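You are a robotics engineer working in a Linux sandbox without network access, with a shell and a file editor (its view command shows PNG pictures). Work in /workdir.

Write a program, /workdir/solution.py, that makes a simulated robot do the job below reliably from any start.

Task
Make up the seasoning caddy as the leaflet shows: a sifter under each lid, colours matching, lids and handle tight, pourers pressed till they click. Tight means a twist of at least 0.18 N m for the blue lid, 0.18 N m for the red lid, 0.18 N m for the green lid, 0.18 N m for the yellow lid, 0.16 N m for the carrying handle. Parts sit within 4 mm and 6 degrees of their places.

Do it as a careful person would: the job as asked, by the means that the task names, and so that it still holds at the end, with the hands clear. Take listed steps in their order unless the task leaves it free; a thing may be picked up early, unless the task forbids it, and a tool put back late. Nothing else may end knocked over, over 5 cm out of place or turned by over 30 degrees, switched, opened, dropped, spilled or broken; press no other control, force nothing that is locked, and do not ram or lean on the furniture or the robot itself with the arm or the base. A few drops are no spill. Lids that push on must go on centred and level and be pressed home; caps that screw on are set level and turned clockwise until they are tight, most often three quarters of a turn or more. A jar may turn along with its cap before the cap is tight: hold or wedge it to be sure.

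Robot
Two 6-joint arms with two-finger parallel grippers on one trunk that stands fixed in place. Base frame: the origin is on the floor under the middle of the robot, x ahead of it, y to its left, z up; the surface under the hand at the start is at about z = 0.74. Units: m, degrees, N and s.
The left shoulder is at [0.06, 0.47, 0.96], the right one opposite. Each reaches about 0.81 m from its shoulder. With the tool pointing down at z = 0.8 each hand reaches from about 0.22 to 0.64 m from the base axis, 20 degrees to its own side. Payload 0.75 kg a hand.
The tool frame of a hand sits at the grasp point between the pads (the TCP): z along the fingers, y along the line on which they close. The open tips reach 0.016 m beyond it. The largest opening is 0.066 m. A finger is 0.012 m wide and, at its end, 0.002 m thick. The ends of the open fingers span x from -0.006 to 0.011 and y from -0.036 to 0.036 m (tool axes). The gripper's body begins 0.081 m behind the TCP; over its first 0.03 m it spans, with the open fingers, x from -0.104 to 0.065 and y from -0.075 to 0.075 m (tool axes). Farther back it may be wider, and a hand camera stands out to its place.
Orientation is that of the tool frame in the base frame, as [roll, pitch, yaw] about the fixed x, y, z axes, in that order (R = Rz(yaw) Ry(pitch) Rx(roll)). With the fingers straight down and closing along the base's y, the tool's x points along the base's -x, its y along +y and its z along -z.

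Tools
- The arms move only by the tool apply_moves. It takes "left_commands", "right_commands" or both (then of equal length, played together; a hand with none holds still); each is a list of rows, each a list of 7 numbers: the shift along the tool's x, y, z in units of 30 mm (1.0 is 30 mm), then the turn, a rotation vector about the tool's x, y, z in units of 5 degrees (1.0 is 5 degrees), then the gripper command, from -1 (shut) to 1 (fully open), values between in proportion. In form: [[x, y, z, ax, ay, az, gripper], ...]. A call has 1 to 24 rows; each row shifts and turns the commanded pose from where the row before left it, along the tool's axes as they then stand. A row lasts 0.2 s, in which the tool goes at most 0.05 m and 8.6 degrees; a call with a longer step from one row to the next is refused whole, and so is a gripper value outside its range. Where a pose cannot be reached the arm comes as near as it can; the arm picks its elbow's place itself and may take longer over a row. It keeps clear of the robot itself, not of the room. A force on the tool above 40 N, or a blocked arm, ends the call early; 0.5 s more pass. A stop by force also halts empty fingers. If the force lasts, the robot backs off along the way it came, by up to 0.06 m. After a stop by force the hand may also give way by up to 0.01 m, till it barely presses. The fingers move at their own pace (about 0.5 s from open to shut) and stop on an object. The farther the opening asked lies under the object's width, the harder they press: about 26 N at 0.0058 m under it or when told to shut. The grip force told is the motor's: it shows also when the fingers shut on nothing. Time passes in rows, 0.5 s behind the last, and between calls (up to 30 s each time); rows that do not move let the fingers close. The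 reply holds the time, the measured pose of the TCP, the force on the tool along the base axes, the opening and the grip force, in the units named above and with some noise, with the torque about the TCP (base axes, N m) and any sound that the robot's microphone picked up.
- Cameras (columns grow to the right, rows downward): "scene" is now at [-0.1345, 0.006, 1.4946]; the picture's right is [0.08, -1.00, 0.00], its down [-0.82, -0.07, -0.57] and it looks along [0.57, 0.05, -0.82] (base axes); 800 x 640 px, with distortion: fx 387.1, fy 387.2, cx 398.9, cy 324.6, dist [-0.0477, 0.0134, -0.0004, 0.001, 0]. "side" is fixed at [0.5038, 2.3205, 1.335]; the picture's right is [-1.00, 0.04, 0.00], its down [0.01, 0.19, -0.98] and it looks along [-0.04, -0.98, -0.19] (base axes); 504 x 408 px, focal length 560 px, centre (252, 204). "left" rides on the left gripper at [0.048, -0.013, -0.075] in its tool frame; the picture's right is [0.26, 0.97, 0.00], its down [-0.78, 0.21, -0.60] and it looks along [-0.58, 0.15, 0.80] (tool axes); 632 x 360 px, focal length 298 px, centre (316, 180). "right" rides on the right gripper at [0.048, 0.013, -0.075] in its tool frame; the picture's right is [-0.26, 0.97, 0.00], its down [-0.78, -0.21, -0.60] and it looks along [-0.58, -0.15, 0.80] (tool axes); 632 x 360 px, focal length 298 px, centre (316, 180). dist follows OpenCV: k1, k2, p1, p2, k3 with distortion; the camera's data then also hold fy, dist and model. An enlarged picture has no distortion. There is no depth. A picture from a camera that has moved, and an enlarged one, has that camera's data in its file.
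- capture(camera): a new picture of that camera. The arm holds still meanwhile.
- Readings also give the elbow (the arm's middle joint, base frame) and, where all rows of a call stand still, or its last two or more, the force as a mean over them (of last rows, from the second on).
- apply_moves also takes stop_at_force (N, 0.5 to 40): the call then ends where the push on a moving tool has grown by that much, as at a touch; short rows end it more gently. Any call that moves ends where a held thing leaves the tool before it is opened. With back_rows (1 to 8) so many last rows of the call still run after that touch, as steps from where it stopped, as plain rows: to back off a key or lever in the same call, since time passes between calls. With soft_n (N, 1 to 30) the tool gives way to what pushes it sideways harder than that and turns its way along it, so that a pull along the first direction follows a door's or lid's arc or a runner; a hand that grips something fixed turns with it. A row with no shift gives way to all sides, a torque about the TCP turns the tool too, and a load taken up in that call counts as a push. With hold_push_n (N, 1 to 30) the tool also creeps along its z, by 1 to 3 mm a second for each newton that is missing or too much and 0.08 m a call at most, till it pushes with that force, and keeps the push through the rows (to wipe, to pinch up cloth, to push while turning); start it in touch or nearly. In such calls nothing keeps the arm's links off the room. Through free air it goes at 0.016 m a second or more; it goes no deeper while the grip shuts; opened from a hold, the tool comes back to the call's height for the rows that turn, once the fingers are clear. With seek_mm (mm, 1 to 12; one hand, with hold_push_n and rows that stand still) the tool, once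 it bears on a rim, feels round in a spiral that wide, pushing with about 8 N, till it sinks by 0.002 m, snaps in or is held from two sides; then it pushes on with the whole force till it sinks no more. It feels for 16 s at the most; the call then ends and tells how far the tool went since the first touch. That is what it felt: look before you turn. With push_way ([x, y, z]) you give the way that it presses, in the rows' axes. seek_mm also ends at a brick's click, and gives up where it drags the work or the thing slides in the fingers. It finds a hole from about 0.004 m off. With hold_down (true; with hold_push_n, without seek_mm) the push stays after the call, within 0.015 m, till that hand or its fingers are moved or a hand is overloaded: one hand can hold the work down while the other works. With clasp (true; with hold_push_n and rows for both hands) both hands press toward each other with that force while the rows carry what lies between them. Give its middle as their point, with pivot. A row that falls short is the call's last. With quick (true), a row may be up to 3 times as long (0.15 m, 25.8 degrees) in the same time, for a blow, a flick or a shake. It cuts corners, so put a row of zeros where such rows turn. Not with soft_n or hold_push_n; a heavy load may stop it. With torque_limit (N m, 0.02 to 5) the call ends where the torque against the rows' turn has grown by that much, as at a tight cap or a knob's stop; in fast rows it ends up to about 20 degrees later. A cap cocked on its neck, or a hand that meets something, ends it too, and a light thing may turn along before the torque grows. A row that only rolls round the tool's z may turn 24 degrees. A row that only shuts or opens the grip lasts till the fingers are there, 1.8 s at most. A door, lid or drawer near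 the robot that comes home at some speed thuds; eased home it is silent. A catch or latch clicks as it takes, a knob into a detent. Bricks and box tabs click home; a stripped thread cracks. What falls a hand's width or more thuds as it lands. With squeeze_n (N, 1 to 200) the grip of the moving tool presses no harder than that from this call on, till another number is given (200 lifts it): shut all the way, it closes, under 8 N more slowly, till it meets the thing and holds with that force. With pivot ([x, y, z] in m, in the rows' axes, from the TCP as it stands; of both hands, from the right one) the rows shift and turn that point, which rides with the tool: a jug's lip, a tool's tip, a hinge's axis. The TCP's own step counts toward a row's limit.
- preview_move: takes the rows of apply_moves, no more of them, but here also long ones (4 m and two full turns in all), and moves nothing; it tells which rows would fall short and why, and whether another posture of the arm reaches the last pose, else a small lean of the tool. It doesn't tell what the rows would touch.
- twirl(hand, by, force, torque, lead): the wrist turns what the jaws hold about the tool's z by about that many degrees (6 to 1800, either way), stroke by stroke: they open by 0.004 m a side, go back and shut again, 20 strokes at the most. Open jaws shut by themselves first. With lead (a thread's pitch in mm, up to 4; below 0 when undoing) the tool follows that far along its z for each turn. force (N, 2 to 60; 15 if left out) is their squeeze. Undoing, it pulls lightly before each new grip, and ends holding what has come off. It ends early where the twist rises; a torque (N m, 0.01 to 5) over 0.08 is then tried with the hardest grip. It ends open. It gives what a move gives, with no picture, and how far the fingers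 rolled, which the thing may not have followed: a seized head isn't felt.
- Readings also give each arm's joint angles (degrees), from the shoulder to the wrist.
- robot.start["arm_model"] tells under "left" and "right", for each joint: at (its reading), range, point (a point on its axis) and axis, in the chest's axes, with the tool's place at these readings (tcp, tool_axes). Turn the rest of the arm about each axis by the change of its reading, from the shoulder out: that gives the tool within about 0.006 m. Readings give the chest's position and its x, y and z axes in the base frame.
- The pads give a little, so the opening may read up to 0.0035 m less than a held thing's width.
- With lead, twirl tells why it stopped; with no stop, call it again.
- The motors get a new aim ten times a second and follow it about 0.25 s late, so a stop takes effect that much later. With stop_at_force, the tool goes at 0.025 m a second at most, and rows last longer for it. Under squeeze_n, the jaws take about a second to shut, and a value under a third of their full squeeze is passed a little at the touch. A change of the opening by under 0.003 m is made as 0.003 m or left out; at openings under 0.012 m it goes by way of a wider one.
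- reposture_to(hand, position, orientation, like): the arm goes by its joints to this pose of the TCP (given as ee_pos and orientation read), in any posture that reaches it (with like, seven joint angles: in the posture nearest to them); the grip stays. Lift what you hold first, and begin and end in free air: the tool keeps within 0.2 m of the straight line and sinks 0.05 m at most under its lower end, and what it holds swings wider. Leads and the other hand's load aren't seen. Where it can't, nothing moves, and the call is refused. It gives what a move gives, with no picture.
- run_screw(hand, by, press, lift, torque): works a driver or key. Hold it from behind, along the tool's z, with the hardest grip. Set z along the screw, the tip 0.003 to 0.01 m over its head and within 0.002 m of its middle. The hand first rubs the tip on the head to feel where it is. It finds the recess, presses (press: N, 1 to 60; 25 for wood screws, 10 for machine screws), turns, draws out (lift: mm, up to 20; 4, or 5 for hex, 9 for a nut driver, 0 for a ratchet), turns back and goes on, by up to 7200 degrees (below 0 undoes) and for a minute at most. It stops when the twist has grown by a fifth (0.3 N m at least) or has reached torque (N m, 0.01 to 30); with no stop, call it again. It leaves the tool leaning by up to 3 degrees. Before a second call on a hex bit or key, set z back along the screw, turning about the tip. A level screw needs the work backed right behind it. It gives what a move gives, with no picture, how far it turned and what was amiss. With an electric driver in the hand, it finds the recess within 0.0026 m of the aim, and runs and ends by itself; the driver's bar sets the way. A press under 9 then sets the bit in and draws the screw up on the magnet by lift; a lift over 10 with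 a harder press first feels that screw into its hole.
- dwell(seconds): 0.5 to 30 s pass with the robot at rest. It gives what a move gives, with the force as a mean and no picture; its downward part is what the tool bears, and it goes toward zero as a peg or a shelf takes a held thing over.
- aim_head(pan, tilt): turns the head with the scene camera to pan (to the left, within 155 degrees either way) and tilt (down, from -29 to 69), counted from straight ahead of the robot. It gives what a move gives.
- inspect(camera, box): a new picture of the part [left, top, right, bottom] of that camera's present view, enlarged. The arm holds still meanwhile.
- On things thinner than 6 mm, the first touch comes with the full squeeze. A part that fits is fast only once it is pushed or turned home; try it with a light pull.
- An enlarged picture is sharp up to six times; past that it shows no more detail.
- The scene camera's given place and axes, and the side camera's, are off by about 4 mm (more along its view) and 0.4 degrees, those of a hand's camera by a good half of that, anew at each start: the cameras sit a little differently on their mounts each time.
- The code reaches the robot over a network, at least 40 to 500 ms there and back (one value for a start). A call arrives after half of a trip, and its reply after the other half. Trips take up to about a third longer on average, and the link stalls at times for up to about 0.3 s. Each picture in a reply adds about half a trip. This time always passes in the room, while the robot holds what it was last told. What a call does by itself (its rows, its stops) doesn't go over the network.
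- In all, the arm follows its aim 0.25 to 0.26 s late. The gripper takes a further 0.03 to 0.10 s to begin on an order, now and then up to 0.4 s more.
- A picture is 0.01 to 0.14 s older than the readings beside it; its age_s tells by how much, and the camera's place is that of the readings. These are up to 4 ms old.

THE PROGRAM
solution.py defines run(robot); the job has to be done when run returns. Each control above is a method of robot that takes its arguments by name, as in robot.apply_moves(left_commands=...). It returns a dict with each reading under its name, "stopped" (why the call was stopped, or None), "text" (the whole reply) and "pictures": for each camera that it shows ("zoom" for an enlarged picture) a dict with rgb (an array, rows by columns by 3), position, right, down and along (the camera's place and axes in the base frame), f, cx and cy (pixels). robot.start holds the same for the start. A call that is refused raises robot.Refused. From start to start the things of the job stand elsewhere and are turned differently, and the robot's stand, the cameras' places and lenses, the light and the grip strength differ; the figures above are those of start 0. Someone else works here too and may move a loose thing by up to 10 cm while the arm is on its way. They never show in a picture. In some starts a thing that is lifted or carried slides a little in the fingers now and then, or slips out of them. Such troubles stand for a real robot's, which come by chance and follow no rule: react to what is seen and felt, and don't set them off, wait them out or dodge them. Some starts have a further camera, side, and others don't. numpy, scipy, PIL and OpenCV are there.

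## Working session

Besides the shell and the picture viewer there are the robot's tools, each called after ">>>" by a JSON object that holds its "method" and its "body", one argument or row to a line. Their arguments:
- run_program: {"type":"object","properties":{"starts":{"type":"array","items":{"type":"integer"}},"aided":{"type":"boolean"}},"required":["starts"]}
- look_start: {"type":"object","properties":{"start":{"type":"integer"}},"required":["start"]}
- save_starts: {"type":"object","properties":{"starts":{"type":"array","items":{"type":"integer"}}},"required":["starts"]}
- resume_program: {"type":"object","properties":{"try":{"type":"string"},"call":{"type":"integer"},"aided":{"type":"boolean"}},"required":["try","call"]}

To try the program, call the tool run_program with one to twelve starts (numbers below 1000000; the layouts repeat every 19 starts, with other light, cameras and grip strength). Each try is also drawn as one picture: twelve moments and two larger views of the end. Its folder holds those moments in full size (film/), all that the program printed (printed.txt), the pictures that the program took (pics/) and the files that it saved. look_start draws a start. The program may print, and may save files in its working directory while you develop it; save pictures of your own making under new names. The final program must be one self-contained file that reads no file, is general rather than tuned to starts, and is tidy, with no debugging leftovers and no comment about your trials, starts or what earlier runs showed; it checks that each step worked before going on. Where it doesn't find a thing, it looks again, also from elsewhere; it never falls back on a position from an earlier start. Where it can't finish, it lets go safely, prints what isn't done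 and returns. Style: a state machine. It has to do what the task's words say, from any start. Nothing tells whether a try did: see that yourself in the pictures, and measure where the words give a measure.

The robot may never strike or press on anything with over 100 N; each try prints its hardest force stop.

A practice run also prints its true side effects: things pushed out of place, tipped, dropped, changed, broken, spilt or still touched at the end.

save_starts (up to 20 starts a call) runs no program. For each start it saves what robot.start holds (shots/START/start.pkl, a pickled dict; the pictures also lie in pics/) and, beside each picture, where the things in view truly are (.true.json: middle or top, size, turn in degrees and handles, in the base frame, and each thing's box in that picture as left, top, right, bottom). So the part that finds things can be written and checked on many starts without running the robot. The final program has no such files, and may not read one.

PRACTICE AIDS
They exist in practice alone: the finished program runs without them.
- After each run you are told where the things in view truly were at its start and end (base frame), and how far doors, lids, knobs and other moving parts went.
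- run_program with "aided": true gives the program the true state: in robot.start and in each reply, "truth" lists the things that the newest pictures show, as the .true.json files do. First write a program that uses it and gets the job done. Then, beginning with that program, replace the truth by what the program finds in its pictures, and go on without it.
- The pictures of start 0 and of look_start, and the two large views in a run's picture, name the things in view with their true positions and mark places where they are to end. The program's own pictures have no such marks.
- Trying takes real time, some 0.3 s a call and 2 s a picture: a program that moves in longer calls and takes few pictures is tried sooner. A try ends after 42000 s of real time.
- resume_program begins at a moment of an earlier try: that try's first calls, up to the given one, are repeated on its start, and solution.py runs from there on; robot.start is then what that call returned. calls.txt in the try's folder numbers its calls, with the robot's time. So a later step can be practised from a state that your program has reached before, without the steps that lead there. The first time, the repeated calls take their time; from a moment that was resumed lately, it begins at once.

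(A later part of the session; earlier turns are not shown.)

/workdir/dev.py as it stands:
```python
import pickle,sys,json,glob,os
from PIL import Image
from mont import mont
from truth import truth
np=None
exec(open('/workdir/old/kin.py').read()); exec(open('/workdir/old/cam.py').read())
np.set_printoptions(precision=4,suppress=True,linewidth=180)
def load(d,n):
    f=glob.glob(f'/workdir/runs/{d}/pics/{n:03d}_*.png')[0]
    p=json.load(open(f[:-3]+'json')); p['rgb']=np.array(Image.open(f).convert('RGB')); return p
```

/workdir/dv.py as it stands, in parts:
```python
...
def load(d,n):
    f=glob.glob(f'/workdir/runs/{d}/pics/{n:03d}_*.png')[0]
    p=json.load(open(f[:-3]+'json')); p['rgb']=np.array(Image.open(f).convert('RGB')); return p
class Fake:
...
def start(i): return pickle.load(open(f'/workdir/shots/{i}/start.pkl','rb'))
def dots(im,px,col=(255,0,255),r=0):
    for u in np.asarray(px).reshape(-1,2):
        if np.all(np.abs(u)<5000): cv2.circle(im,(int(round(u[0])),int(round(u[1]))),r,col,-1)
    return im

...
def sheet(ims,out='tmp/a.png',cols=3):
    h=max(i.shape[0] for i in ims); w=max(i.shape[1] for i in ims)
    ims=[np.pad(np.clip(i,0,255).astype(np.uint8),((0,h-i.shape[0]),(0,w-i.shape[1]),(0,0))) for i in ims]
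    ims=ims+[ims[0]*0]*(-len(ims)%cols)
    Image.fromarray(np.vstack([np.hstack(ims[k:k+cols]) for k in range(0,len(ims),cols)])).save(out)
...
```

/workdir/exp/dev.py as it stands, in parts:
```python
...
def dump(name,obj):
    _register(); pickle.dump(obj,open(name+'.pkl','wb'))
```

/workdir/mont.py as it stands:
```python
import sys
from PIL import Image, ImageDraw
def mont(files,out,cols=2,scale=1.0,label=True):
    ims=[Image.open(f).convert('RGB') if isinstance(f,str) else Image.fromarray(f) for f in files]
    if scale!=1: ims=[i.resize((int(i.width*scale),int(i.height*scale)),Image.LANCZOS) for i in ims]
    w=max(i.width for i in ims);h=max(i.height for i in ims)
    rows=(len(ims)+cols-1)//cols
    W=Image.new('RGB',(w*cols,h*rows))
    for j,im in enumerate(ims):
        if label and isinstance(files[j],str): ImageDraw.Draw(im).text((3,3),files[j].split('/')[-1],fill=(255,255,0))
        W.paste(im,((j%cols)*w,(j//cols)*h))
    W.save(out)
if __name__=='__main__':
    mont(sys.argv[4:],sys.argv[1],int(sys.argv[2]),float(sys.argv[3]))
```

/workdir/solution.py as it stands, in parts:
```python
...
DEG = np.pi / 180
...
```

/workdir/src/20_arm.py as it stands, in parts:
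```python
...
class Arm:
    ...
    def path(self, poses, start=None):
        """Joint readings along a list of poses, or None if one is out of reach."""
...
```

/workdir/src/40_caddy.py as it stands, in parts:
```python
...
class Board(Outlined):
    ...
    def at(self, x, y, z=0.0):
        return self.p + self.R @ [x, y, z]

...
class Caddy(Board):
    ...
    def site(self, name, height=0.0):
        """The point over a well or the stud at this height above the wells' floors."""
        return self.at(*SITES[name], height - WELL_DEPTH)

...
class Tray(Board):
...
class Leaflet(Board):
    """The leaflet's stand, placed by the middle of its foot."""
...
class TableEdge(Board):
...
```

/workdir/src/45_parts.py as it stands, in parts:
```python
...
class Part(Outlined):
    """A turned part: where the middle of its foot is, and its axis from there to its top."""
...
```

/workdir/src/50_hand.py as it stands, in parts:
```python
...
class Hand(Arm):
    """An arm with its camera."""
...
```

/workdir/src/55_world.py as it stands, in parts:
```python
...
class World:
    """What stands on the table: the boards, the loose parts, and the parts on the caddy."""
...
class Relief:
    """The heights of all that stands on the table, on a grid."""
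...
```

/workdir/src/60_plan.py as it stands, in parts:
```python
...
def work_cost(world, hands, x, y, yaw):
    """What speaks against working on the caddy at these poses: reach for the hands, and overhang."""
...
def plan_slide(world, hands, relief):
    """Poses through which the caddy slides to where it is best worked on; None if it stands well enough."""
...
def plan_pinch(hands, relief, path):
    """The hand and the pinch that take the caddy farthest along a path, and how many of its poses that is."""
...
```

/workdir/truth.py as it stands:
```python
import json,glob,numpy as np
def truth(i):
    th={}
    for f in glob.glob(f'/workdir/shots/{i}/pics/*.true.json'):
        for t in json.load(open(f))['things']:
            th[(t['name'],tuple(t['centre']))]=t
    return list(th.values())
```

```bash
cd /workdir && cat src/50_hand.py src/55_world.py src/60_plan.py
```

```text
# ---------------------------------------------------------------- hands

def box(xs, ys, zs, step=0.012):
    """Points that fill the faces of a box."""
    axes = [np.linspace(a, b, int(np.ceil((b - a) / step)) + 1) for a, b in (xs, ys, zs)]
    points = np.array(list(itertools.product(*axes)))
    return points[np.any((points == points.min(0)) | (points == points.max(0)), 1)]


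TIP = 0.016
FINGER_X = 0.0025
# A finger's sections from its tip up: height over the tip, half its width, and its thickness.
FINGER = np.array([[0.0, 0.0052, 0.002], [0.052, 0.0215, 0.019], [0.063, 0.031, 0.023], [0.095, 0.024, 0.023]])
BODY = np.vstack([box((-0.024, 0.024), (-0.076, 0.076), (-0.104, -0.077)),
                  box((-0.035, 0.03), (-0.032, 0.032), (-0.23, -0.104)),
                  box((-0.037, 0.027), (-0.024, 0.024), (-0.014, 0.014)) @ rot_y(-27 * DEG) + [-0.072, 0, -0.126],
                  box((0.024, 0.066), (-0.026, 0.026), (-0.097, -0.071))])


def finger_points(opening, side):
    """Points on the edges and faces of one finger, in the tool frame."""
    heights = np.r_[np.arange(0, 0.03, 0.003), np.arange(0.03, FINGER[-1, 0], 0.008)]
    half, thick = (np.interp(heights, FINGER[:, 0], FINGER[:, k]) for k in (1, 2))
    return np.vstack([np.stack([FINGER_X + x * half, side * (opening / 2 + y * thick), TIP - heights], 1)
                      for x in (-1, 0, 1) for y in (0, 1)])


@functools.cache
def fingers(opening):
    return np.vstack([finger_points(opening, 1), finger_points(opening, -1)])


class Hand(Arm):
    """An arm with its camera."""

    def __init__(self, robot, name):
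        super().__init__(robot, name)
        self.gain = None
        self.sightings = []
        self.held = None
        self.picture_offset = self.pose_in(robot.start["pictures"][name])[0] - chain(self.q)[0]
        self.rest = self.solve(np.array([0.22, -0.66 * self.side, 1.05]), hand_axes(-50 * DEG * self.side))

    def body(self, q):
        """Points on the gripper's body and under the forearm, at these joint readings."""
        p, R = self.pose(q)
        joints = self.shoulder + chain(q)[2]
        return np.vstack([p + BODY @ R.T, np.linspace(joints[2], p - TOOL * R[:, 2], 20) - 0.05 * UP])

    def points(self, q, opening):
        """Points on the whole hand and on what it holds."""
        p, R = self.pose(q)
        load = self.held.rings(0.012).reshape(-1, 3) if self.held else np.zeros((0, 3))
        return np.vstack([self.body(q), p + np.vstack([fingers(opening), load]) @ R.T])

    def pose_in(self, picture):
        """The tool's pose from the shoulder, as the motors told it when the picture was taken."""
        view = View(picture)
        R = view.R @ self.lens_axes.T
        return view.p - R @ self.lens - self.shoulder, R

    def look(self):
        picture = self.robot.capture(camera=self.name)["pictures"][self.name]
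        p, R = self.pose_in(picture)
        q = inverse(p - self.picture_offset, R, self.q)
        self.q = self.q if q is None else q
        if self.gain is None:
            self.gain = ROOM_GREY / np.percentile(picture["rgb"].reshape(-1, 3), 60, axis=0)
        view = View(picture, self.camera(), self.gain)
        p, R = self.pose()
        for side in (1, -1):
            points = finger_points(self.width, side)
            view.hide(p + points[points[:, 2] > -0.03] @ R.T, 4)
            view.hide(p + points[(points[:, 2] < -0.02) & (points[:, 2] > -0.06)] @ R.T, 4)
        return view

    def sighting_poses(self, caddy, count):
        """Joint readings from which the camera sees the caddy, as unlike one another as can be."""
        random = np.random.default_rng(0)
        corners = caddy.place(np.array([[x, y, 0] for x in (-0.11, 0.11) for y in (-0.05, 0.05)]))
        lens, axes = self.mount()
        body = BODY[::7]
        toward = bearing(caddy.p - self.shoulder)
        options = []
        for _ in range(6000):
            way, tilt, roll = random.uniform([-1.5, -10 * DEG, -1.6], [1.5, 35 * DEG, 1.6])
            R = hand_axes(toward + way, tilt) @ rot_z(roll)
            sight = unit((R @ axes) @ [*random.uniform([-0.35, -0.25], [0.35, 0.1]), 1])
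            p = caddy.p - random.uniform(0.24, 0.42) * sight - R @ lens
            points = p + body @ R.T
            if p[2] < 0.92 or p[2] > 1.08 or p[0] < 0.25 or points[:, 0].max() > caddy.p[0] + 0.08:
                continue
            q = self.solve(p, R, margin=8 * DEG)
            if q is not None and abs(q[3]) < 60 * DEG:
                def rays(c):
                    place, turn = self.camera(q, c)
                    return (unit(corners - place) @ turn).ravel()
                c = self.calibration
                options.append((q, np.stack([rays(c + step) - rays(c) for step in np.diag(CALIBRATION_SPREAD)], 1)))
                if len(options) == 120:
                    break
        info, chosen = 1e-6 * np.eye(len(CALIBRATION_SPREAD)), []
        for _ in range(min(count, len(options))):
            q, J = options.pop(int(np.argmax([np.linalg.slogdet(info + J.T @ J)[1] for _, J in options])))
            info += J.T @ J
            chosen.append(q)
        tour = [self.q]
        while chosen:
            tour.append(chosen.pop(int(np.argmin([np.abs(q - tour[-1]).max() for q in chosen]))))
        return tour[1:]

    def sight(self, caddy):
        """Adds a view of the caddy, whose place is known, to the calibration. False if it is not made out."""
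        view = self.look()
        for _ in range(1 if self.sightings else 2):
            seen, _ = search_caddy(view, caddy.p, 0.08, caddy.yaw + np.arange(-12, 13, 2) * DEG)
            if not self.sightings:
                self.gain = BAMBOO / seen.colour(view)
                view.rgb = view.raw * np.float32(self.gain)
        view = view.moved(np.r_[0, 0, caddy.yaw - seen.yaw, caddy.p - seen.p], seen.p)
        view, edges, share = register(view, caddy)
        if share < 0.6 or len(edges[0]) < 120:
            return False
        self.sightings.append((self.q, view, edges))
        self.refit()
        return True

    def refit(self):
        """Fits the calibration to all sightings. Returns the scatter that is left, in pixels."""
        def residual(c):
            data = []
            for q, view, edges in self.sightings:
                view.p, view.R = self.camera(q, c)
                data.append(misfit(view, *edges))
            return np.concatenate(data), 3 * c / CALIBRATION_SPREAD
        self.calibration = gauss_newton(residual, self.calibration, 3)[0]
        return residual(self.calibration)[0].std()

    def take(self, part):
        """Notes that the fingers hold this part, as it stands now."""
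        p, R = self.pose()
        self.held = part.posed((part.p - p) @ R, part.axis @ R)

    def carried(self, pose=None):
        """The held part, where it is with the tool at this pose."""
        p, R = pose or self.pose()
        return self.held.posed(p + R @ self.held.p, R @ self.held.axis)

    def placing(self, foot, near, axis=UP):
        """The tool pose nearest to the axes `near` that puts the held part's foot there, along this axis."""
        R = between(near @ self.held.axis, axis) @ near
        return foot - R @ self.held.p, R


# ---------------------------------------------------------------- the table as last seen

SPICES = ("blue", "red", "green", "yellow")
SAUCES = ("black", "orange")
# Each part with its site on the caddy, in the leaflet's order.
ASSEMBLY = ([(Part("jar", c), c) for c in SPICES] + [(Part("sifter", "white"), c) for c in SPICES]
            + [(Part("lid", c), c) for c in SPICES] + [(Part("cruet", c), c) for c in SAUCES]
            + [(Part("pourer", c), c) for c in SAUCES] + [(Part("holder", "steel"), "steel"), (Part("handle", "wood"), "stud")])
SLEEVE = (0.1, 0.07)


class World:
    """What stands on the table: the boards, the loose parts, and the parts on the caddy."""

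    def __init__(self, caddy):
        self.caddy = caddy
        self.leaflet = self.edge = None
        self.trays = {}
        self.loose = []
        self.fitted = {}

    def seat(self, part, site, height):
        return part.posed(self.caddy.site(site, height))

    def fit(self, part, site, height):
        self.fitted[part.kind, site] = (part, site, height)

    def on_caddy(self, kind, site):
        return self.seat(*self.fitted[kind, site])

    def sleeve(self):
        return Part("sleeve", "steel", at_height(self.trays["right"].at(*SLEEVE), TRAY_FLOOR))

    def parts(self):
        return self.loose + [self.seat(*entry) for entry in self.fitted.values()]

    def floor(self, points):
        """The points of the table or of a tray that lie straight under these."""
        points = np.array(points, float)
        points[..., 2] = np.where(np.any([tray.outside(points) < 0 for tray in self.trays.values()], 0), TRAY_FLOOR, TABLE)
        return points


class Relief:
    """The heights of all that stands on the table, on a grid."""

    CELL, LOW = 0.002, np.array([0.0, -0.9])
    GRID = level_grid(LOW, (1.0, 0.9), TABLE, CELL)

    def __init__(self, world, without=(), caddy=True):
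        heights = np.full(self.GRID.shape[:2], TABLE, np.float32)
        for tray in world.trays.values():
            outside = tray.outside(self.GRID)
            heights[outside < 0] = Tray.LEVEL
            heights[outside < -0.004] = TRAY_FLOOR
        behind, aside = np.moveaxis(world.leaflet.local(self.GRID)[..., :2], -1, 0)
        slope = np.minimum((behind + 0.006) / LEAFLET_SLOPE[0], Leaflet.LENGTH) * LEAFLET_SLOPE[2]
        heights = np.maximum(heights, np.float32(TABLE + slope * (np.abs(aside) < Leaflet.WIDTH / 2 + 0.005)))
        parts = [world.sleeve()] + [part for part in world.loose if part not in without]
        if caddy:
            heights[world.caddy.outside(self.GRID) < 0] = TOP
            parts += [world.seat(*entry) for key, entry in world.fitted.items() if key not in without]
            parts.append(Part("stud", "steel", world.caddy.site("stud", WELL_DEPTH)))
        slices = [np.vstack(pair) for part in parts for pair in itertools.pairwise(part.rings(0.006, 24))]
        layer = np.zeros_like(heights)
        for points in sorted(slices, key=lambda points: points[:, 2].max()):
            hull = cv2.convexHull(np.int32(np.rint((points[:, 1::-1] - self.LOW[::-1]) / self.CELL)))
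            cv2.fillConvexPoly(layer, hull, points[:, 2].max())
        self.grown = {0: np.maximum(heights, layer)}

    def cells(self, points):
        index = np.rint((points[..., :2] - self.LOW) / self.CELL).astype(int)
        return tuple(np.clip(index[..., k], 0, self.GRID.shape[k] - 1) for k in (0, 1))

    def under(self, points, margin):
        """The height of the tallest thing within a margin of each point, seen from above."""
        size = round(margin / self.CELL)
        if size not in self.grown:
            y, x = np.ogrid[-size:size + 1, -size:size + 1]
            self.grown[size] = cv2.dilate(self.grown[0], np.uint8(x * x + y * y <= size * size + 1))
        return self.grown[size][self.cells(points)]

    def clears(self, points, margin, above=0.001):
        return bool(np.all(points[..., 2] > self.under(points, margin) + above))

    def bare_room(self, height):
        """For each cell, how far off the nearest thing higher than this is; below zero inside one."""
        bare = np.uint8(self.grown[0] <= height)
        return self.CELL * (cv2.distanceTransform(bare, cv2.DIST_L2, 5) - cv2.distanceTransform(1 - bare, cv2.DIST_L2, 5))


# ---------------------------------------------------------------- planning

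# How a part is gripped: at which heights along it, how far the fingertips reach past its axis there,
# and at which angles in degrees between the fingers and that axis.
Grip = namedtuple("Grip", "heights overlap angles")
GRIPS = {
    "jar": Grip((0.043,), 0.008, (0, 10, 20, 30, 40, -20)),
    "cruet": Grip((0.062,), 0.008, (0, 10, 20, 30, 40, -20)),
    "holder": Grip((0.045,), 0.008, (0, 10, 20, 30, 40, -20)),
    "sifter": Grip((0.007,), 0.0035, (0, 10, 20, 30, 40, -20, -35)),
    "lid": Grip((0.014,), 0.008, (0, 10, 20, 30, 40, -20, -35)),
    "pourer": Grip((0.016,), 0.005, (45, 55, 65, 75, 90, -45, -55, -65)),
    "handle": Grip((0.095, 0.075, 0.05), 0.005, (90, 75, 105, 60, 120, -90, -75, -105, -60, -120)),
}
JAR_HOLD = Grip((0.028,), 0.007, (50, 57, 64))
KNOB = Grip((0.136,), 0.008, (0,))
TURNS = {"lid": Grip((0.014,), 0.008, (0, 10, 20, 30)), "handle": Grip((0.136,), 0.008, (0, 10, 20))}
TIGHTEN = Grip((0.0155,), 0.007, (20, 30, 40))
SPINS = np.arange(0, 360, 10) * DEG
# Walls between the caddy's wells that the fingers can pinch, and what speaks against each.
WALLS = {(0.0, -0.038): 0.0, (-0.072, -0.038): 3.0, (0.072, -0.038): 3.0}
WALL = 0.0236

Grasp = namedtuple("Grasp", "height overlap angle")
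Stance = namedtuple("Stance", "cost hand grasp p R q opening")


def grasps(grip):
    return [Grasp(height, grip.overlap, angle * DEG) for height in grip.heights for angle in grip.angles]


def width_at(part, height):
    return 2 * np.interp(height, *BULK[part.kind][::-1])


def grasp_point(part, grasp, R):
    """Where the TCP lies when the tool, with the axes R, grips the part so."""
    return part.at(grasp.height) - R @ [FINGER_X, 0, TIP - grasp.overlap]


def grasp_axes(part, grasp, spin):
    frame = np.eye(3) if part.upright else rot_z(bearing(part.axis)) @ rot_y(np.pi / 2)
    return between(frame[:, 2], part.axis) @ frame @ hand_axes(spin, grasp.angle)


def strain(q):
    """What speaks against a posture: an arm near its stretch, and a wrist near its limits."""
    limits = np.r_[q[2] - 45 * DEG, q[4] - 22 * DEG, 112 * DEG - q[4], 70 * DEG - abs(q[3]), 140 * DEG - abs(q[5])]
    return np.maximum(-limits, 0) @ [0.15, 0.15, 0.1, 0.02, 0.02] / DEG


def crowding(relief, points, margins=(0.012, 0.008, 0.006, 0.004, 0.002), costs=(0, 0.3, 0.8, 2, 6)):
    """What speaks against having these points where they are; infinite if they touch something."""
    return next((cost for margin, cost in zip(margins, costs) if relief.clears(points, margin)), np.inf)


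def stance_at(hand, relief, part, grasp, R, rise, near=WRIST_DOWN):
    """The stance in which a hand with the axes R grips a part and can rise straight up; None if it cannot."""
    p = grasp_point(part, grasp, R)
    q = hand.solve(p, R, near, 2 * DEG)
    top = None if q is None else hand.solve(p + rise * UP, R, q, 0.5 * DEG)
    if top is None:
        return None
    cost = strain(q) + crowding(relief, hand.body(q) - 0.005 * UP, (0.024, 0.016, 0.01), (0, 0.5, 2))
    if cost == np.inf:
        return None
    width = width_at(part, grasp.height)
    extra, opening = min((crowding(relief, p + fingers(width + gap) @ R.T) + penalty, width + gap)
                         for gap, penalty in ((0.016, 0), (0.011, 0.6), (0.007, 2)))
    return Stance(cost + extra, hand, grasp, p, R, q, opening) if extra < np.inf else None


def stances(hand, relief, part, grasp, rise):
    """The stances for a grasp all round a part, best first."""
    found = []
    for spin in SPINS:
        R = grasp_axes(part, grasp, spin)
        # Fingers that close level, or nearly, keep a lying part from rolling away.
        roll = abs(np.arcsin(R[2, 1]))
        stance = roll < 35 * DEG and (part.upright or R[2, 2] < 0) and stance_at(hand, relief, part, grasp, R, rise)
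        if stance:
            found.append(stance._replace(cost=stance.cost + 4 * roll + 0.2 * abs(stance.q[5])))
    return sorted(found, key=lambda stance: stance.cost)


def awkwardness(part, grip, grasp):
    """What speaks against a grasp wherever it is made: a lean of the hand, and a hold far from the first choice."""
    angle = abs(grasp.angle) / DEG
    lean = angle / 25 if part.kind not in ("pourer", "handle") else abs(angle - grip.angles[0]) / 30
    return lean + (grasp.angle < 0) + 40 * abs(grasp.height - grip.heights[0])


def plan_pick(hands, relief, part):
    """Stances in which to pick a part up, best first."""
    grip = GRIPS[part.kind]
    found = [stance._replace(cost=stance.cost + awkwardness(part, grip, grasp))
             for hand in hands for grasp in grasps(grip) for stance in stances(hand, relief, part, grasp, 0.04)[:2]]
    return sorted(found, key=lambda stance: stance.cost)


def plan_transfer(hands, relief, part, target):
    """The best pair of stances that picks a part up and sets it down as target, and its cost; or None."""
    best = (np.inf, None, None)
    places = {}
    for pick in plan_pick(hands, relief, part):
        key = (pick.hand, pick.grasp)
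        if pick.cost < best[0] and key not in places:
            places[key] = stances(pick.hand, relief, target, pick.grasp, 0.035)[:4]
        for place in places.get(key, []):
            cost = pick.cost + place.cost + 0.2 * norm(place.q - pick.q)
            if cost < best[0]:
                best = (cost, pick, place)
    return best if best[1] else None


def free_spots(world, relief, part, toward):
    """The part set down on bare, flat places, those nearest to a point first."""
    grid = level_grid((world.edge.p[0] + 0.05, -0.5), (0.6, 0.7), TABLE, 0.02).reshape(-1, 3)
    floor = world.floor(grid)
    room = np.where(floor[:, 2] > TABLE, *(relief.bare_room(z + 0.001)[relief.cells(grid)] for z in (TRAY_FLOOR, TABLE)))
    floor = floor[room > part.radius + 0.018]
    return [part.posed(point) for point in floor[np.argsort(norm(floor - at_height(toward, TABLE)))]]


def plan_relay(world, hands, relief, part, target):
    """A transfer to a free spot from which a hand can bring the part to its target, and its cost; or None."""
    best = None
    for giver, taker in itertools.permutations(hands):
        middle = (0.45 * giver.shoulder + 0.55 * taker.shoulder) * [0, 1, 1] + [0.3, 0, 0]
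        for spot in free_spots(world, relief, part, middle)[:24:4] if plan_pick([giver], relief, part) else []:
            second = plan_transfer([taker], relief, spot, target)
            first = second and plan_transfer([giver], relief, part, spot)
            if first and (best is None or first[0] + second[0] < best[0]):
                best = (first[0] + second[0], *first[1:], spot)
    return best


def sweeps(hand, relief, part, grasp, step):
    """Runs of stances in which a hand turns an upright part clockwise, by a step from each to the next."""
    runs = []
    for spin in np.arange(0, -4 * np.pi, -step):
        last = runs[-1][-1].q if runs and runs[-1] else WRIST_DOWN
        stance = stance_at(hand, relief, part, grasp, grasp_axes(part, grasp, spin), 0.025, last)
        if stance and runs and (not runs[-1] or np.abs(stance.q - last).max() < 3 * step):
            runs[-1].append(stance)
        else:
            runs.append([])
    return [run for run in runs if len(run) > 1]


def plan_stroke(hands, relief, part):
    """The longest easy run of stances that turns a part clockwise; or None."""
    best = (0.0, None)
    for hand, grasp in itertools.product(hands, grasps(TURNS[part.kind])):
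        for run in sweeps(hand, relief, part, grasp, 10 * DEG):
            worth = (len(run) - 1) / (4 + np.mean([stance.cost for stance in run]))
            best = max(best, (worth, run), key=lambda option: option[0])
    return best[1]


def gap_between(a, b, opening_a, opening_b):
    """The least distance between two hands in these stances."""
    first, second = (s.hand.points(s.q, opening) for s, opening in ((a, opening_a), (b, opening_b)))
    return cKDTree(first).query(second, distance_upper_bound=0.05)[0].min()


def plan_tightening(hands, relief, jar, lid):
    """A stance that holds a jar, a short run of stances in which the other hand turns its lid, and the cost."""
    best = (np.inf, None, None)
    width = 2 * jar.radius
    for holder, turner in itertools.permutations(hands):
        holds = [stance for grasp in grasps(JAR_HOLD) for stance in stances(holder, relief, jar, grasp, 0.055)[:4]]
        runs = [run[k:k + 5] for grasp in grasps(TIGHTEN) if holds
                for run in sweeps(turner, relief, lid, grasp, 6 * DEG) for k in range(len(run) - 4)]
        runs = {(run[0].grasp, round(run[0].q[5], 3)): run for run in runs}.values()
        pairs = [(hold.cost + np.mean([stance.cost for stance in run]), hold, run) for hold in holds for run in runs]
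        for cost, hold, run in sorted(pairs, key=lambda pair: pair[0]):
            if cost >= best[0]:
                break
            if hold.R[:2, 2] @ run[2].R[:2, 2] < 0:
                gap = min(gap_between(hold, stance, width, stance.opening) for stance in (run[0], run[-1]))
                cost += 400 * max(0.02 - gap, 0) if gap > 0.008 else np.inf
                best = min(best, (cost, hold, run), key=lambda option: option[0])
    return best if best[1] else None


def plan_handover(giver, taker, relief, handle, grasp, stud):
    """Stances in which one hand holds the handle upright in the air and the other takes its knob; or None."""
    best = (np.inf, None, None)
    knob = grasps(KNOB)[0]
    for x, y, z in itertools.product((0.3, 0.38), stud[1] + np.array([-0.08, 0, 0.08, 0.16]), (0.82, 0.87, 0.92)):
        held = handle.posed(np.array([x, y, z]))
        if not relief.clears(held.rings()[0], 0.03, 0.03):
            continue
        gives = stances(giver, relief, held, grasp, 0.0)[:4]
        takes = stances(taker, relief, held, knob, 0.04)[:12:2] if gives else []
        for give, take in itertools.product(gives, takes):
            if give.cost + take.cost < best[0]:
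                gap = gap_between(give, take, give.opening, take.opening)
                cost = give.cost + take.cost + (200 * max(0.025 - gap, 0) if gap > 0.01 else np.inf)
                best = min(best, (cost, give, take), key=lambda option: option[0])
    return best if best[1] else None


def raised(hand, q, z):
    """Joint readings with the TCP lifted to this height, drawn toward the shoulder as far as that needs."""
    p, R = hand.pose(q)
    outward = heading(q[0])
    options = (hand.solve(at_height(p, z) - back * outward, R, q) for back in np.arange(0, 0.2, 0.005))
    return q if z <= p[2] else next((found for found in options if found is not None), None)


def plan_route(hand, relief, start, end, opening, others=None):
    """Joint readings to pass, up, across and down, that keep a hand and its load clear of things; or None."""
    tree = None if others is None else cKDTree(others)

    def gap(points):
        return np.inf if tree is None else tree.query(points, distance_upper_bound=0.05)[0].min()

    def passable(a, b, margin, above):
        count = int(max(norm(hand.pose(a)[0] - hand.pose(b)[0]) / 0.012, np.abs(a - b).max() / (5 * DEG))) + 2
        for q in np.linspace(a, b, count)[1:-1]:
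            points = hand.points(q, opening)
            if not relief.clears(points, margin, above) or gap(points) < least_gap:
                return False
            if hand.held and hand.held.kind in ("jar", "cruet", "holder"):
                if hand.carried(hand.pose(q)).axis[2] < np.cos(14 * DEG):
                    return False
        return True

    least_gap = min(0.03, *(0.8 * gap(hand.points(q, opening)) for q in (start, end)))
    low, high = sorted(hand.pose(q)[0][2] for q in (start, end))
    for z in np.arange(low, max(high, 1.1), 0.025):
        a, b = raised(hand, start, z), raised(hand, end, z)
        if a is not None and b is not None and passable(a, b, 0.016, 0.015):
            if passable(start, a, 0.002, 0.0) and passable(b, end, 0.002, 0.0):
                return [start, a, b, end]
    return None


def work_cost(world, hands, x, y, yaw):
    """What speaks against working on the caddy at these poses: reach for the hands, and overhang."""
    left, right = (hand.shoulder[:2] for hand in hands)
    along, across = (heading(yaw + turn)[..., :2] for turn in (0, np.pi / 2))
    leftward = across * np.sign(across[..., 1:])
    site = {name: np.stack([x, y], -1) + a * along + b * across for name, (a, b) in SITES.items()}

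    def beyond(point, shoulder, reach):
        return np.maximum(norm(point - shoulder) - reach, 0) / 0.01

    cost = 3 * beyond(site["stud"], left, 0.545) + beyond(site["steel"], left, 0.62)
    for name in SAUCES:
        cost += 1.5 * beyond(site[name], left, 0.61)
    for jar in (site[name] for name in SPICES):
        cost += beyond(jar, left, 0.65) + 0.5 * beyond(jar, right, 0.665)
        cost += 0.7 * np.minimum(beyond(jar, left, 0.575), beyond(jar, right, 0.575))
        cost += np.minimum(*(beyond(jar + a * leftward, left, 0.58) + beyond(jar - b * leftward, right, 0.58)
                             for a, b in ((0.13, 0.165), (0.165, 0.13))))
    front = x - np.abs(along[..., 0]) * Caddy.HALF[0] - np.abs(across[..., 0]) * Caddy.HALF[1]
    overhang = np.maximum(world.edge.p[0] - front, 0)
    return cost + (overhang / 0.015) ** 2 + 20 * np.abs(across[..., 0]) ** 3


def plan_slide(world, hands, relief):
    """Poses through which the caddy slides to where it is best worked on; None if it stands well enough."""
    here = world.caddy.state
    steps = np.array([0.01, 0.01, 5 * DEG])
    counts = np.array([41, 41, 72])
    index = np.indices(counts).reshape(3, -1).T
    poses = here + (index - counts // 2) * steps
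    rim = np.array([row[0] for row in rectangle_edges(Caddy.HALF, 0.015)] + list(box(*zip(-Caddy.HALF, Caddy.HALF), (0, 0), 1)))
    bare = relief.bare_room(TABLE + 0.002)
    room = np.empty(len(poses))
    for k, yaw in enumerate(poses[:counts[2], 2]):
        room[k::counts[2]] = bare[relief.cells(poses[k::counts[2], None] + rim @ rot_z(yaw).T)].min(1)
    room = np.minimum(room, poses[:, 0] - world.edge.p[0] - 0.06)
    toll = 1 + 8 * np.exp(-np.maximum(room, -0.01) / 0.005)
    start = np.ravel_multi_index(counts // 2, counts)
    usable = room >= min(0.003, room[start] - 0.002)
    links = []
    for move in itertools.product((-1, 0, 1), repeat=3):
        a = np.nonzero(usable)[0]
        to = index[a] + move
        b = np.ravel_multi_index(to.T, counts, mode=("clip", "clip", "wrap"))
        keep = usable[b] & (a != b)
        links.append(((toll[a] + toll[b])[keep] * norm(move * steps * [1, 1, 0.13]), a[keep], b[keep]))
    length, a, b = (np.concatenate(column) for column in zip(*links))
    way, before = csgraph.dijkstra(csr_matrix((length, (a, b)), (len(poses),) * 2), indices=start, return_predecessors=True)
    cost = work_cost(world, hands, *poses.T) + 200 * np.maximum(0.02 - room, 0)
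    goal = np.argmin(cost + 3 * way)
    if cost[start] < cost[goal] + 3:
        return None
    path = [goal]
    while path[-1] != start:
        path.append(before[path[-1]])
    path = poses[path[::-1]]
    path[:, 2] = np.unwrap(path[:, 2])
    path[1:-1] = (path[:-2] + path[1:-1] + path[2:]) / 3
    return [Caddy(*pose) for pose in path]


def pinch_pose(caddy, wall, flip, angle):
    R = hand_axes(caddy.yaw + flip * np.pi / 2, angle)
    return caddy.at(*wall, -0.003) - R @ [FINGER_X, 0, TIP - 0.0055], R


def plan_pinch(hands, relief, path):
    """The hand and the pinch that take the caddy farthest along a path, and how many of its poses that is."""
    best = (0.0, None, None, 0)
    for hand, wall, flip, angle in itertools.product(hands, WALLS, (1, -1), np.array([0, 12, 24, 36]) * DEG):
        qs = []
        for caddy in path:
            p, R = pinch_pose(caddy, wall, flip, angle)
            q = hand.solve(p, R, qs[-1] if qs else WRIST_DOWN, 2 * DEG)
            if q is None or hand.solve(p + 0.04 * UP, R, q) is None or not relief.clears(hand.body(q), 0.016, 0.008):
                break
            qs.append(q)
        if len(qs) > min(3, len(path) - 1):
            worth = len(qs) / (6 + WALLS[wall] + 3 * angle + np.mean([strain(q) for q in qs]))
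            best = max(best, (worth, hand, (wall, flip, angle), len(qs)), key=lambda option: option[0])
    return best[1:]
```

```bash
cd /workdir && cat dv.py t6.py exp/dev.py exp/base.py exp/e16.py build.py
```

```text
import pickle,sys,json,glob,os,time
from PIL import Image
from mont import mont
from truth import truth
for _f in sorted(glob.glob('/workdir/src/*.py')): exec(compile(open(_f).read(),_f,'exec'))
np.set_printoptions(precision=4,suppress=True,linewidth=180)
def load(d,n):
    f=glob.glob(f'/workdir/runs/{d}/pics/{n:03d}_*.png')[0]
    p=json.load(open(f[:-3]+'json')); p['rgb']=np.array(Image.open(f).convert('RGB')); return p
class Fake:
    def __init__(s,start): s.start=start
def start(i): return pickle.load(open(f'/workdir/shots/{i}/start.pkl','rb'))
def dots(im,px,col=(255,0,255),r=0):
    for u in np.asarray(px).reshape(-1,2):
        if np.all(np.abs(u)<5000): cv2.circle(im,(int(round(u[0])),int(round(u[1]))),r,col,-1)
    return im

import types
def unpickle(path):
    m=types.ModuleType('<run_path>'); g=dict(globals())
    for f in ('exp/dev.py','exp/base.py'): exec(open('/workdir/'+f).read(),g)
    m.__dict__.update(g); sys.modules['<run_path>']=m
    return pickle.load(open(glob.glob('/workdir/runs/'+path)[0],'rb'))
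def sheet(ims,out='tmp/a.png',cols=3):
    h=max(i.shape[0] for i in ims); w=max(i.shape[1] for i in ims)
    ims=[np.pad(np.clip(i,0,255).astype(np.uint8),((0,h-i.shape[0]),(0,w-i.shape[1]),(0,0))) for i in ims]
    ims=ims+[ims[0]*0]*(-len(ims)%cols)
    Image.fromarray(np.vstack([np.hstack(ims[k:k+cols]) for k in range(0,len(ims),cols)])).save(out)
def img(v,k=1): return np.ascontiguousarray(np.clip(v.rgb*k,0,255).astype(np.uint8))
def plane(v,o,u,w,ur,wr,mm=4,k=1,grid=10):
    """resample view on the plane o+a*u+b*w (mm ranges), with a grid"""
    a=np.arange(ur[0],ur[1],1/mm); b=np.arange(wr[1],wr[0],-1/mm)
    P=o+(a[None,:,None]*u+b[:,None,None]*w)*1e-3
    im=np.ascontiguousarray(np.clip(sample(v.rgb,v.project(P))*k,0,255).astype(np.uint8))
    for x in range(-300,300,grid):
        for y in range(-300,300,grid):
            c=(int(round((x-ur[0])*mm)),int(round((wr[1]-y)*mm))); cv2.circle(im,c,2 if x==0 or y==0 else 1,(255,0,255) if (x%50 and y%50) else (0,255,255),-1)
    return im
def overlay(v,part,half=None,size=360,reach=3):
    c=v.project(part.at(part.height/2)); half=half or int(v.scale(part.p)*max(.045,part.height*.62)); k=size/(2*half)
    M=np.array([[k,0,size/2-k*c[0]],[0,k,size/2-k*c[1]]]); im=cv2.warpAffine(img(v),M,(size,size),flags=cv2.INTER_CUBIC)
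    T=lambda px: px*k+M[:,2]
    for g in part.edges(v.p): dots(im,T(v.project(g[0])),(0,255,255),1)
    dots(im,T(part.trace(v,reach)[1]),(255,0,255),1)
    return im
def survey(i): return pickle.load(open(glob.glob(f'/workdir/runs/02[67]_start{19+i}/log.pkl')[0],'rb'))
def views_of(i,true=False):
    """survey views of layout i, corrected on the caddy"""
    L=survey(i); pic=L['scene']
    v=View(pic,gain=ROOM_GREY/np.median(pic['rgb'].reshape(-1,3),0))
    cad,sc=search_caddy(v,np.array([.47,.07]),0.25,np.arange(0,360,3)*DEG); gain=BAMBOO/cad.colour(v)
    z=View(L['middle'],gain=gain); cad,sh=fit_board(z,cad,(0.008,0.006,0.004,0.002))
    if true:
        t=[t for t in L['truth'] if 'caddy' in t['name']][0]; z0=z; c2=Caddy(*t['centre'][:2],cad.yaw)
        z2,e,sh2=register(z.moved(np.r_[0,0,0,c2.p-cad.p],cad.p),c2); cad=c2
    else: z2,e,sh2=register(z,cad)
    out={}
    for k in ('scene','left','middle','right'):
        out[k]=w=View(L[k],gain=gain); w.p=z2.p; w.R=z2.R
    return out,cad,L['truth'],sh2
# builds World objects for all layouts from the survey data -> tmp/worlds.pkl
from dv import *
def turned(kind,x,y,degs): return [kind(x,y,d*DEG) for d in degs]
out={}
for i in range(19):
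    vs,cad,T,sh=views_of(i); y=cad.p[1]; w=World(cad)
    for k,s in (('left',1),('right',-1)):
        tr,c=search(vs[k],turned(Tray,.48,y+s*.31,range(-8,9,2)),.09,.005,2); w.trays[k]=fit_board(vs[k],tr)[0]
    gy=sum(t.p[1] for t in w.trays.values())/2; fx=min(t.p[0] for t in w.trays.values())-.14
    lf,c=search(vs['scene'],turned(Leaflet,.68,gy,range(-12,13,2)),(.12,.15),.007); w.leaflet=lf=fit_board(vs['scene'],lf,(.008,.005))[0]
    w.edge=search(vs['scene'],turned(TableEdge,fx-.08,gy,np.arange(-3,3.1,.5)),(.05,0),.003)[0]
    for k in ('left','right'):
        v=vs[k]; tr=w.trays[k]; fl=w.floor(level_grid(tr.p[:2]-.25,tr.p[:2]+.25,TABLE,.003).reshape(-1,3)); fl=fl[cad.outside(fl)>.005]
        v.hide(cad.place(box((-.15,.15),(-.075,.075),(-.025,0),1)),2); v.hide(lf.edges(v.p)[0][0],3)
        for p,site in ASSEMBLY:
            if (p.kind in('jar','cruet','pourer','holder'))!=(k=='left'): continue
            f,sc=find_resting(v,p,fl)
            if p.kind=='handle':
                g=fit_part([v],p.posed(w.sleeve().p),np.diag([.003,.003,.003]),np.diag([2,2,0])*DEG,(.005,.003,.002,.001))[0]; s2=g.contrast(v,np.zeros((1,3)),.0015)[0]
                print(i,'handle %.2f %.2f'%(sc,s2),f.p,f.axis,(g.p-w.sleeve().p)*1e3 if s2>sc else '', 'trays',[t.p[0].round(3) for t in w.trays.values()])
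                if s2>sc: f=g
            f.hide_in(v); fl=fl[~f.holds(fl+.008*UP,BULK[f.kind],.008)]; w.loose.append(f)
    out[i]=dict(caddy=cad.state,trays={k:t.state for k,t in w.trays.items()},leaflet=lf.state,edge=w.edge.state,loose=[(p.kind,p.colour,p.p,p.axis) for p in w.loose])
pickle.dump(out,open('tmp/worlds.pkl','wb'))
import pickle, time, sys, types, os, glob
from PIL import Image
np.set_printoptions(precision=4,suppress=True,linewidth=200)
class Proxy:
    def __init__(s,robot): s.attach(robot); s.n=0; s.start=dict(robot.start)
    def attach(s,robot): s.__dict__['robot']=robot; s.Refused=robot.Refused
    def __getstate__(s): return dict(n=s.n,start={k:v for k,v in s.start.items() if k!='pictures'})
    def __setstate__(s,d): s.__dict__.update(d)
    def __getattr__(s,name):
        f=getattr(s.__dict__['robot'],name)
        def call(**k):
            s.n+=1; r=f(**k); s.last=r; return r
        return call
def _register():
    m=types.ModuleType(__name__); m.__dict__.update(globals()); sys.modules[__name__]=m
def checkpoint(w,name=''):
    _register(); pickle.dump(w,open(f'ck_{w.robot.n}.pkl','wb')); print('checkpoint',w.robot.n,name)
def restore(robot,run,n):
    _register(); w=pickle.load(open(glob.glob(f'/workdir/runs/{run}*/ck_{n}.pkl')[0],'rb')); w.robot.attach(robot); return w
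def dump(name,obj):
    _register(); pickle.dump(obj,open(name+'.pkl','wb'))
def zoom(robot,scene,points):
    px=scene.project(points)
    return robot.inspect(camera='scene',box=[*np.maximum(px.min(0),0).tolist(),*np.minimum(px.max(0),scene.size).tolist()])['pictures']['zoom']
class W: pass
def setup(robot,names=('left','right'),count=8):
    w=W(); w.robot=robot=Proxy(robot)
    w.hands={h:Hand(robot,h) for h in ('left','right')}
    for a in w.hands.values(): a.restart(a.rest)
    robot.aim_head(pan=8,tilt=50)
    pic=robot.capture(camera='scene')['pictures']['scene']; w.truth=robot.last.get('truth')
    v=View(pic,gain=ROOM_GREY/np.median(pic['rgb'].reshape(-1,3),0))
    cad,sc=search_caddy(v,np.array([.47,.07]),0.25,np.arange(0,360,3)*DEG)
    w.gain=BAMBOO/cad.colour(v)
    z=View(zoom(robot,v,cad.place(box((-.17,.17),(-.095,.095),(-.02,.02),1))),gain=w.gain)
    cad,sh=fit_board(z,cad,(0.008,0.006,0.004,0.002))
    z2,e,sh2=register(z,cad)
    w.fix=np.r_[rot_vector(z2.R@z.R.T),z2.p-z.p]; w.scene_raw=v; w.caddy=w.caddy0=cad
    print('caddy',cad.p,cad.yaw/DEG,sc,sh2)
    for h in names:
        a=w.hands[h]
        for q in a.sighting_poses(cad,count):
            a.swing(q); ok=a.sight(cad)
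            if not ok: print('sight failed',q/DEG)
        print(h,len(a.sightings),'scatter %.2f'%a.refit(),a.calibration[:5]/DEG,a.calibration[5:8]*1e3,a.calibration[8:11]/DEG,a.calibration[11:14]*1e3,a.calibration[14:]/DEG)
        a.swing(a.rest)
    return w
def scene_zoom(w,points):
    z=View(zoom(w.robot,w.scene_raw,points),gain=w.gain)
    z.p=z.p+w.fix[3:]; z.R=rot(w.fix[:3])@z.R
    return z
def true_at(w,name,k=0):
    """truth of the last scene picture, in my frame"""
    T=w.truth; c=[t for t in T if 'caddy' in t['name']][0]; t=[t for t in T if t['name']==name][k]
    return at_height(w.caddy0.p+rot_z(w.caddy0.yaw-c['yaw']*DEG)@(np.array(t['centre'])-c['centre']),t['foot_top_z'][0])
def run(robot):
    robot=Proxy(robot); log=dict(start={k:v for k,v in robot.start.items() if k!='pictures'})
    hands={h:Hand(robot,h) for h in ('left','right')}
    for a in hands.values(): a.restart(a.rest)
    robot.aim_head(pan=8,tilt=50)
    r=robot.capture(camera='scene'); pic=log['scene']=r['pictures']['scene']; log['truth']=r.get('truth')
    v=View(pic,gain=ROOM_GREY/np.median(pic['rgb'].reshape(-1,3),0))
    cad,sc=search_caddy(v,np.array([.47,.07]),0.25,np.arange(0,360,3)*DEG); y=cad.p[1]
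    log['middle']=zoom(robot,v,box((.2,.76),(y-.22,y+.22),(.74,.74),1))
    log['left']=zoom(robot,v,np.vstack([box((.24,.70),(y+.1,y+.54),(.74,.74),1),[[.68,y+.3,.85]]]))
    log['right']=zoom(robot,v,box((.24,.72),(y-.54,y-.1),(.74,.74),1))
    pickle.dump(log,open('log.pkl','wb'))
import sys,glob
src=''.join(open(f).read() for f in sorted(glob.glob('/workdir/src/*.py')))
for f in sys.argv[1:]: src+='\n\n'+open(f).read()
open('/workdir/solution.py','w').write(src.rstrip()+'\n')
compile(src,'solution.py','exec')
```

```bash
cd /workdir && cat >> dv.py <<'EOF'
def world_of(i):
    d=pickle.load(open('/workdir/tmp/worlds.pkl','rb'))[i]
    w=World(Caddy(*d['caddy'])); w.trays={k:Tray(*s) for k,s in d['trays'].items()}; w.leaflet=Leaflet(*d['leaflet']); w.edge=TableEdge(*d['edge'])
    w.loose=[Part(*p) for p in d['loose']]
    return w,[Hand(Fake(start(i)),n) for n in ('left','right')]
def plot(w,path=(),size=1.6):
    r=Relief(w); im=np.uint8(np.clip((r.grown[0]-.735)*2500,0,255))[:420,150:750][::-1,::-1]
    im=np.ascontiguousarray(cv2.cvtColor(im,cv2.COLOR_GRAY2RGB))
    T=lambda p: np.int32(np.stack([599-((p[...,1]+.9)/.002-150),419-p[...,0]/.002],-1))
    cv2.polylines(im,[T(np.array([w.edge.at(0,-.6),w.edge.at(0,.6)]))],False,(0,0,255),1)
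    for k,c in enumerate(path):
        if k%4==0 or k==len(path)-1: cv2.polylines(im,[T(np.array([c.at(x,y) for x,y in((.15,.075),(-.15,.075),(-.15,-.075),(.15,-.075))]))],True,(255,0,0) if k==len(path)-1 else (0,160,0),1)
    if path: dots(im,T(np.array([path[-1].site(n) for n in SPICES])),(255,255,0),3)
    return im[:340]
EOF
cat > t7.py <<'EOF'
from dv import *
ims=[]; out={}
for i in range(19):
    w,hands=world_of(i); t0=time.time(); c0=w.caddy; full=[]
    print(i,'caddy',c0.state[:2].round(3),round(c0.yaw/DEG),'cost %.1f'%work_cost(w,hands,*c0.state),end=' | ')
    for rnd in range(5):
        rel=Relief(w,caddy=False); path=plan_slide(w,hands,rel)
        if path is None: break
        hand,pinch,n=plan_pinch(hands,rel,path)
        print(len(path),hand and hand.name,pinch and (pinch[0][0],pinch[1],round(pinch[2]/DEG)),n,end=' | ')
        if not hand: break
        full+=path[:n]; w.caddy=path[n-1]
    print('->',w.caddy.state[:2].round(3),round(w.caddy.yaw/DEG),'cost %.1f'%work_cost(w,hands,*w.caddy.state),'%.1fs'%(time.time()-t0))
    out[i]=w.caddy.state; w.caddy=c0; ims.append(cv2.resize(plot(w,full),None,fx=.7,fy=.7,interpolation=cv2.INTER_AREA))
sheet(ims,cols=4); pickle.dump(out,open('tmp/slid.pkl','wb'))
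EOF
time python3 t7.py
```

```text
0 caddy [ 0.451 -0.014] 190 cost 65.0 | 35 right (0.072, 1, 0) 31 | 5 left (0.0, 1, 0) 5 | -> [0.391 0.056] 360 cost 4.8 1.2s
1 caddy [0.443 0.158] 183 cost 45.4 | 37 left (0.0, 1, 0) 37 | -> [0.383 0.128] 358 cost 2.4 0.7s
2 caddy [0.426 0.01 ] 234 cost 64.3 | 26 left (-0.072, 1, 0) 26 | -> [0.386 0.1  ] 359 cost 2.7 0.7s
3 caddy [0.446 0.162] 173 cost 43.0 | 36 left (0.0, -1, 0) 36 | -> [0.396 0.112] -2 cost 3.5 0.7s
4 caddy [0.453 0.162] 199 cost 58.7 | 33 left (0.0, 1, 0) 33 | -> [0.393 0.112] 359 cost 3.5 0.7s
5 caddy [0.469 0.013] 277 cost 108.5 | 17 right (0.0, 1, 12) 17 | -> [0.359 0.103] 357 cost 1.0 0.7s
6 caddy [0.497 0.099] 162 cost 72.0 | 35 left (0.0, -1, 12) 35 | -> [0.437 0.099] -8 cost 9.4 0.7s
7 caddy [0.506 0.03 ] 75 cost 150.5 | 17 left (0.0, -1, 36) 17 | -> [0.436 0.09 ] -5 cost 10.9 0.6s
8 caddy [ 0.43  -0.034] 253 cost 92.2 | 16 left (0.0, 1, 12) 16 | -> [0.36  0.056] 178 cost 2.6 0.7s
9 caddy [ 0.505 -0.014] 170 cost 115.4 | 36 right (0.072, -1, 36) 11 | 26 left (0.072, -1, 36) 26 | -> [0.425 0.066] 0 cost 9.2 1.0s
10 caddy [0.451 0.117] 347 cost 9.5 | 7 left (0.0, 1, 0) 7 | -> [0.391 0.117] 357 cost 3.6 0.7s
11 caddy [0.425 0.139] 78 cost 113.1 | 17 left (0.0, -1, 0) 17 | -> [0.385 0.129] -2 cost 2.8 0.8s
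12 caddy [0.491 0.075] 324 cost 54.5 | 7 right (0.0, 1, 24) 7 | -> [0.431 0.105] 349 cost 6.7 0.7s
13 caddy [ 0.451 -0.029] 41 cost 62.9 | 10 left (0.0, -1, 36) 10 | -> [0.391 0.061] 1 cost 4.1 0.7s
14 caddy [0.483 0.068] 269 cost 123.1 | 18 left (-0.072, 1, 0) 18 | -> [0.433 0.098] 354 cost 8.2 0.7s
15 caddy [0.493 0.167] 8 cost 45.6 | 7 left (0.0, 1, 0) 7 | -> [0.433 0.107] -7 cost 8.0 0.7s
16 caddy [0.528 0.004] 272 cost 173.9 | 18 right (0.0, 1, 36) 18 | -> [0.438 0.094] 352 cost 8.6 0.6s
17 caddy [ 0.451 -0.032] 271 cost 132.1 | 19 right (0.0, 1, 0) 19 | -> [0.381 0.018] 361 cost 4.0 0.6s
18 caddy [0.452 0.018] 311 cost 64.7 | 10 right (0.0, 1, 24) 10 | -> [0.402 0.098] 356 cost 3.9 0.6s
real	0m16.147s
user	0m15.408s
sys	0m0.866s
```

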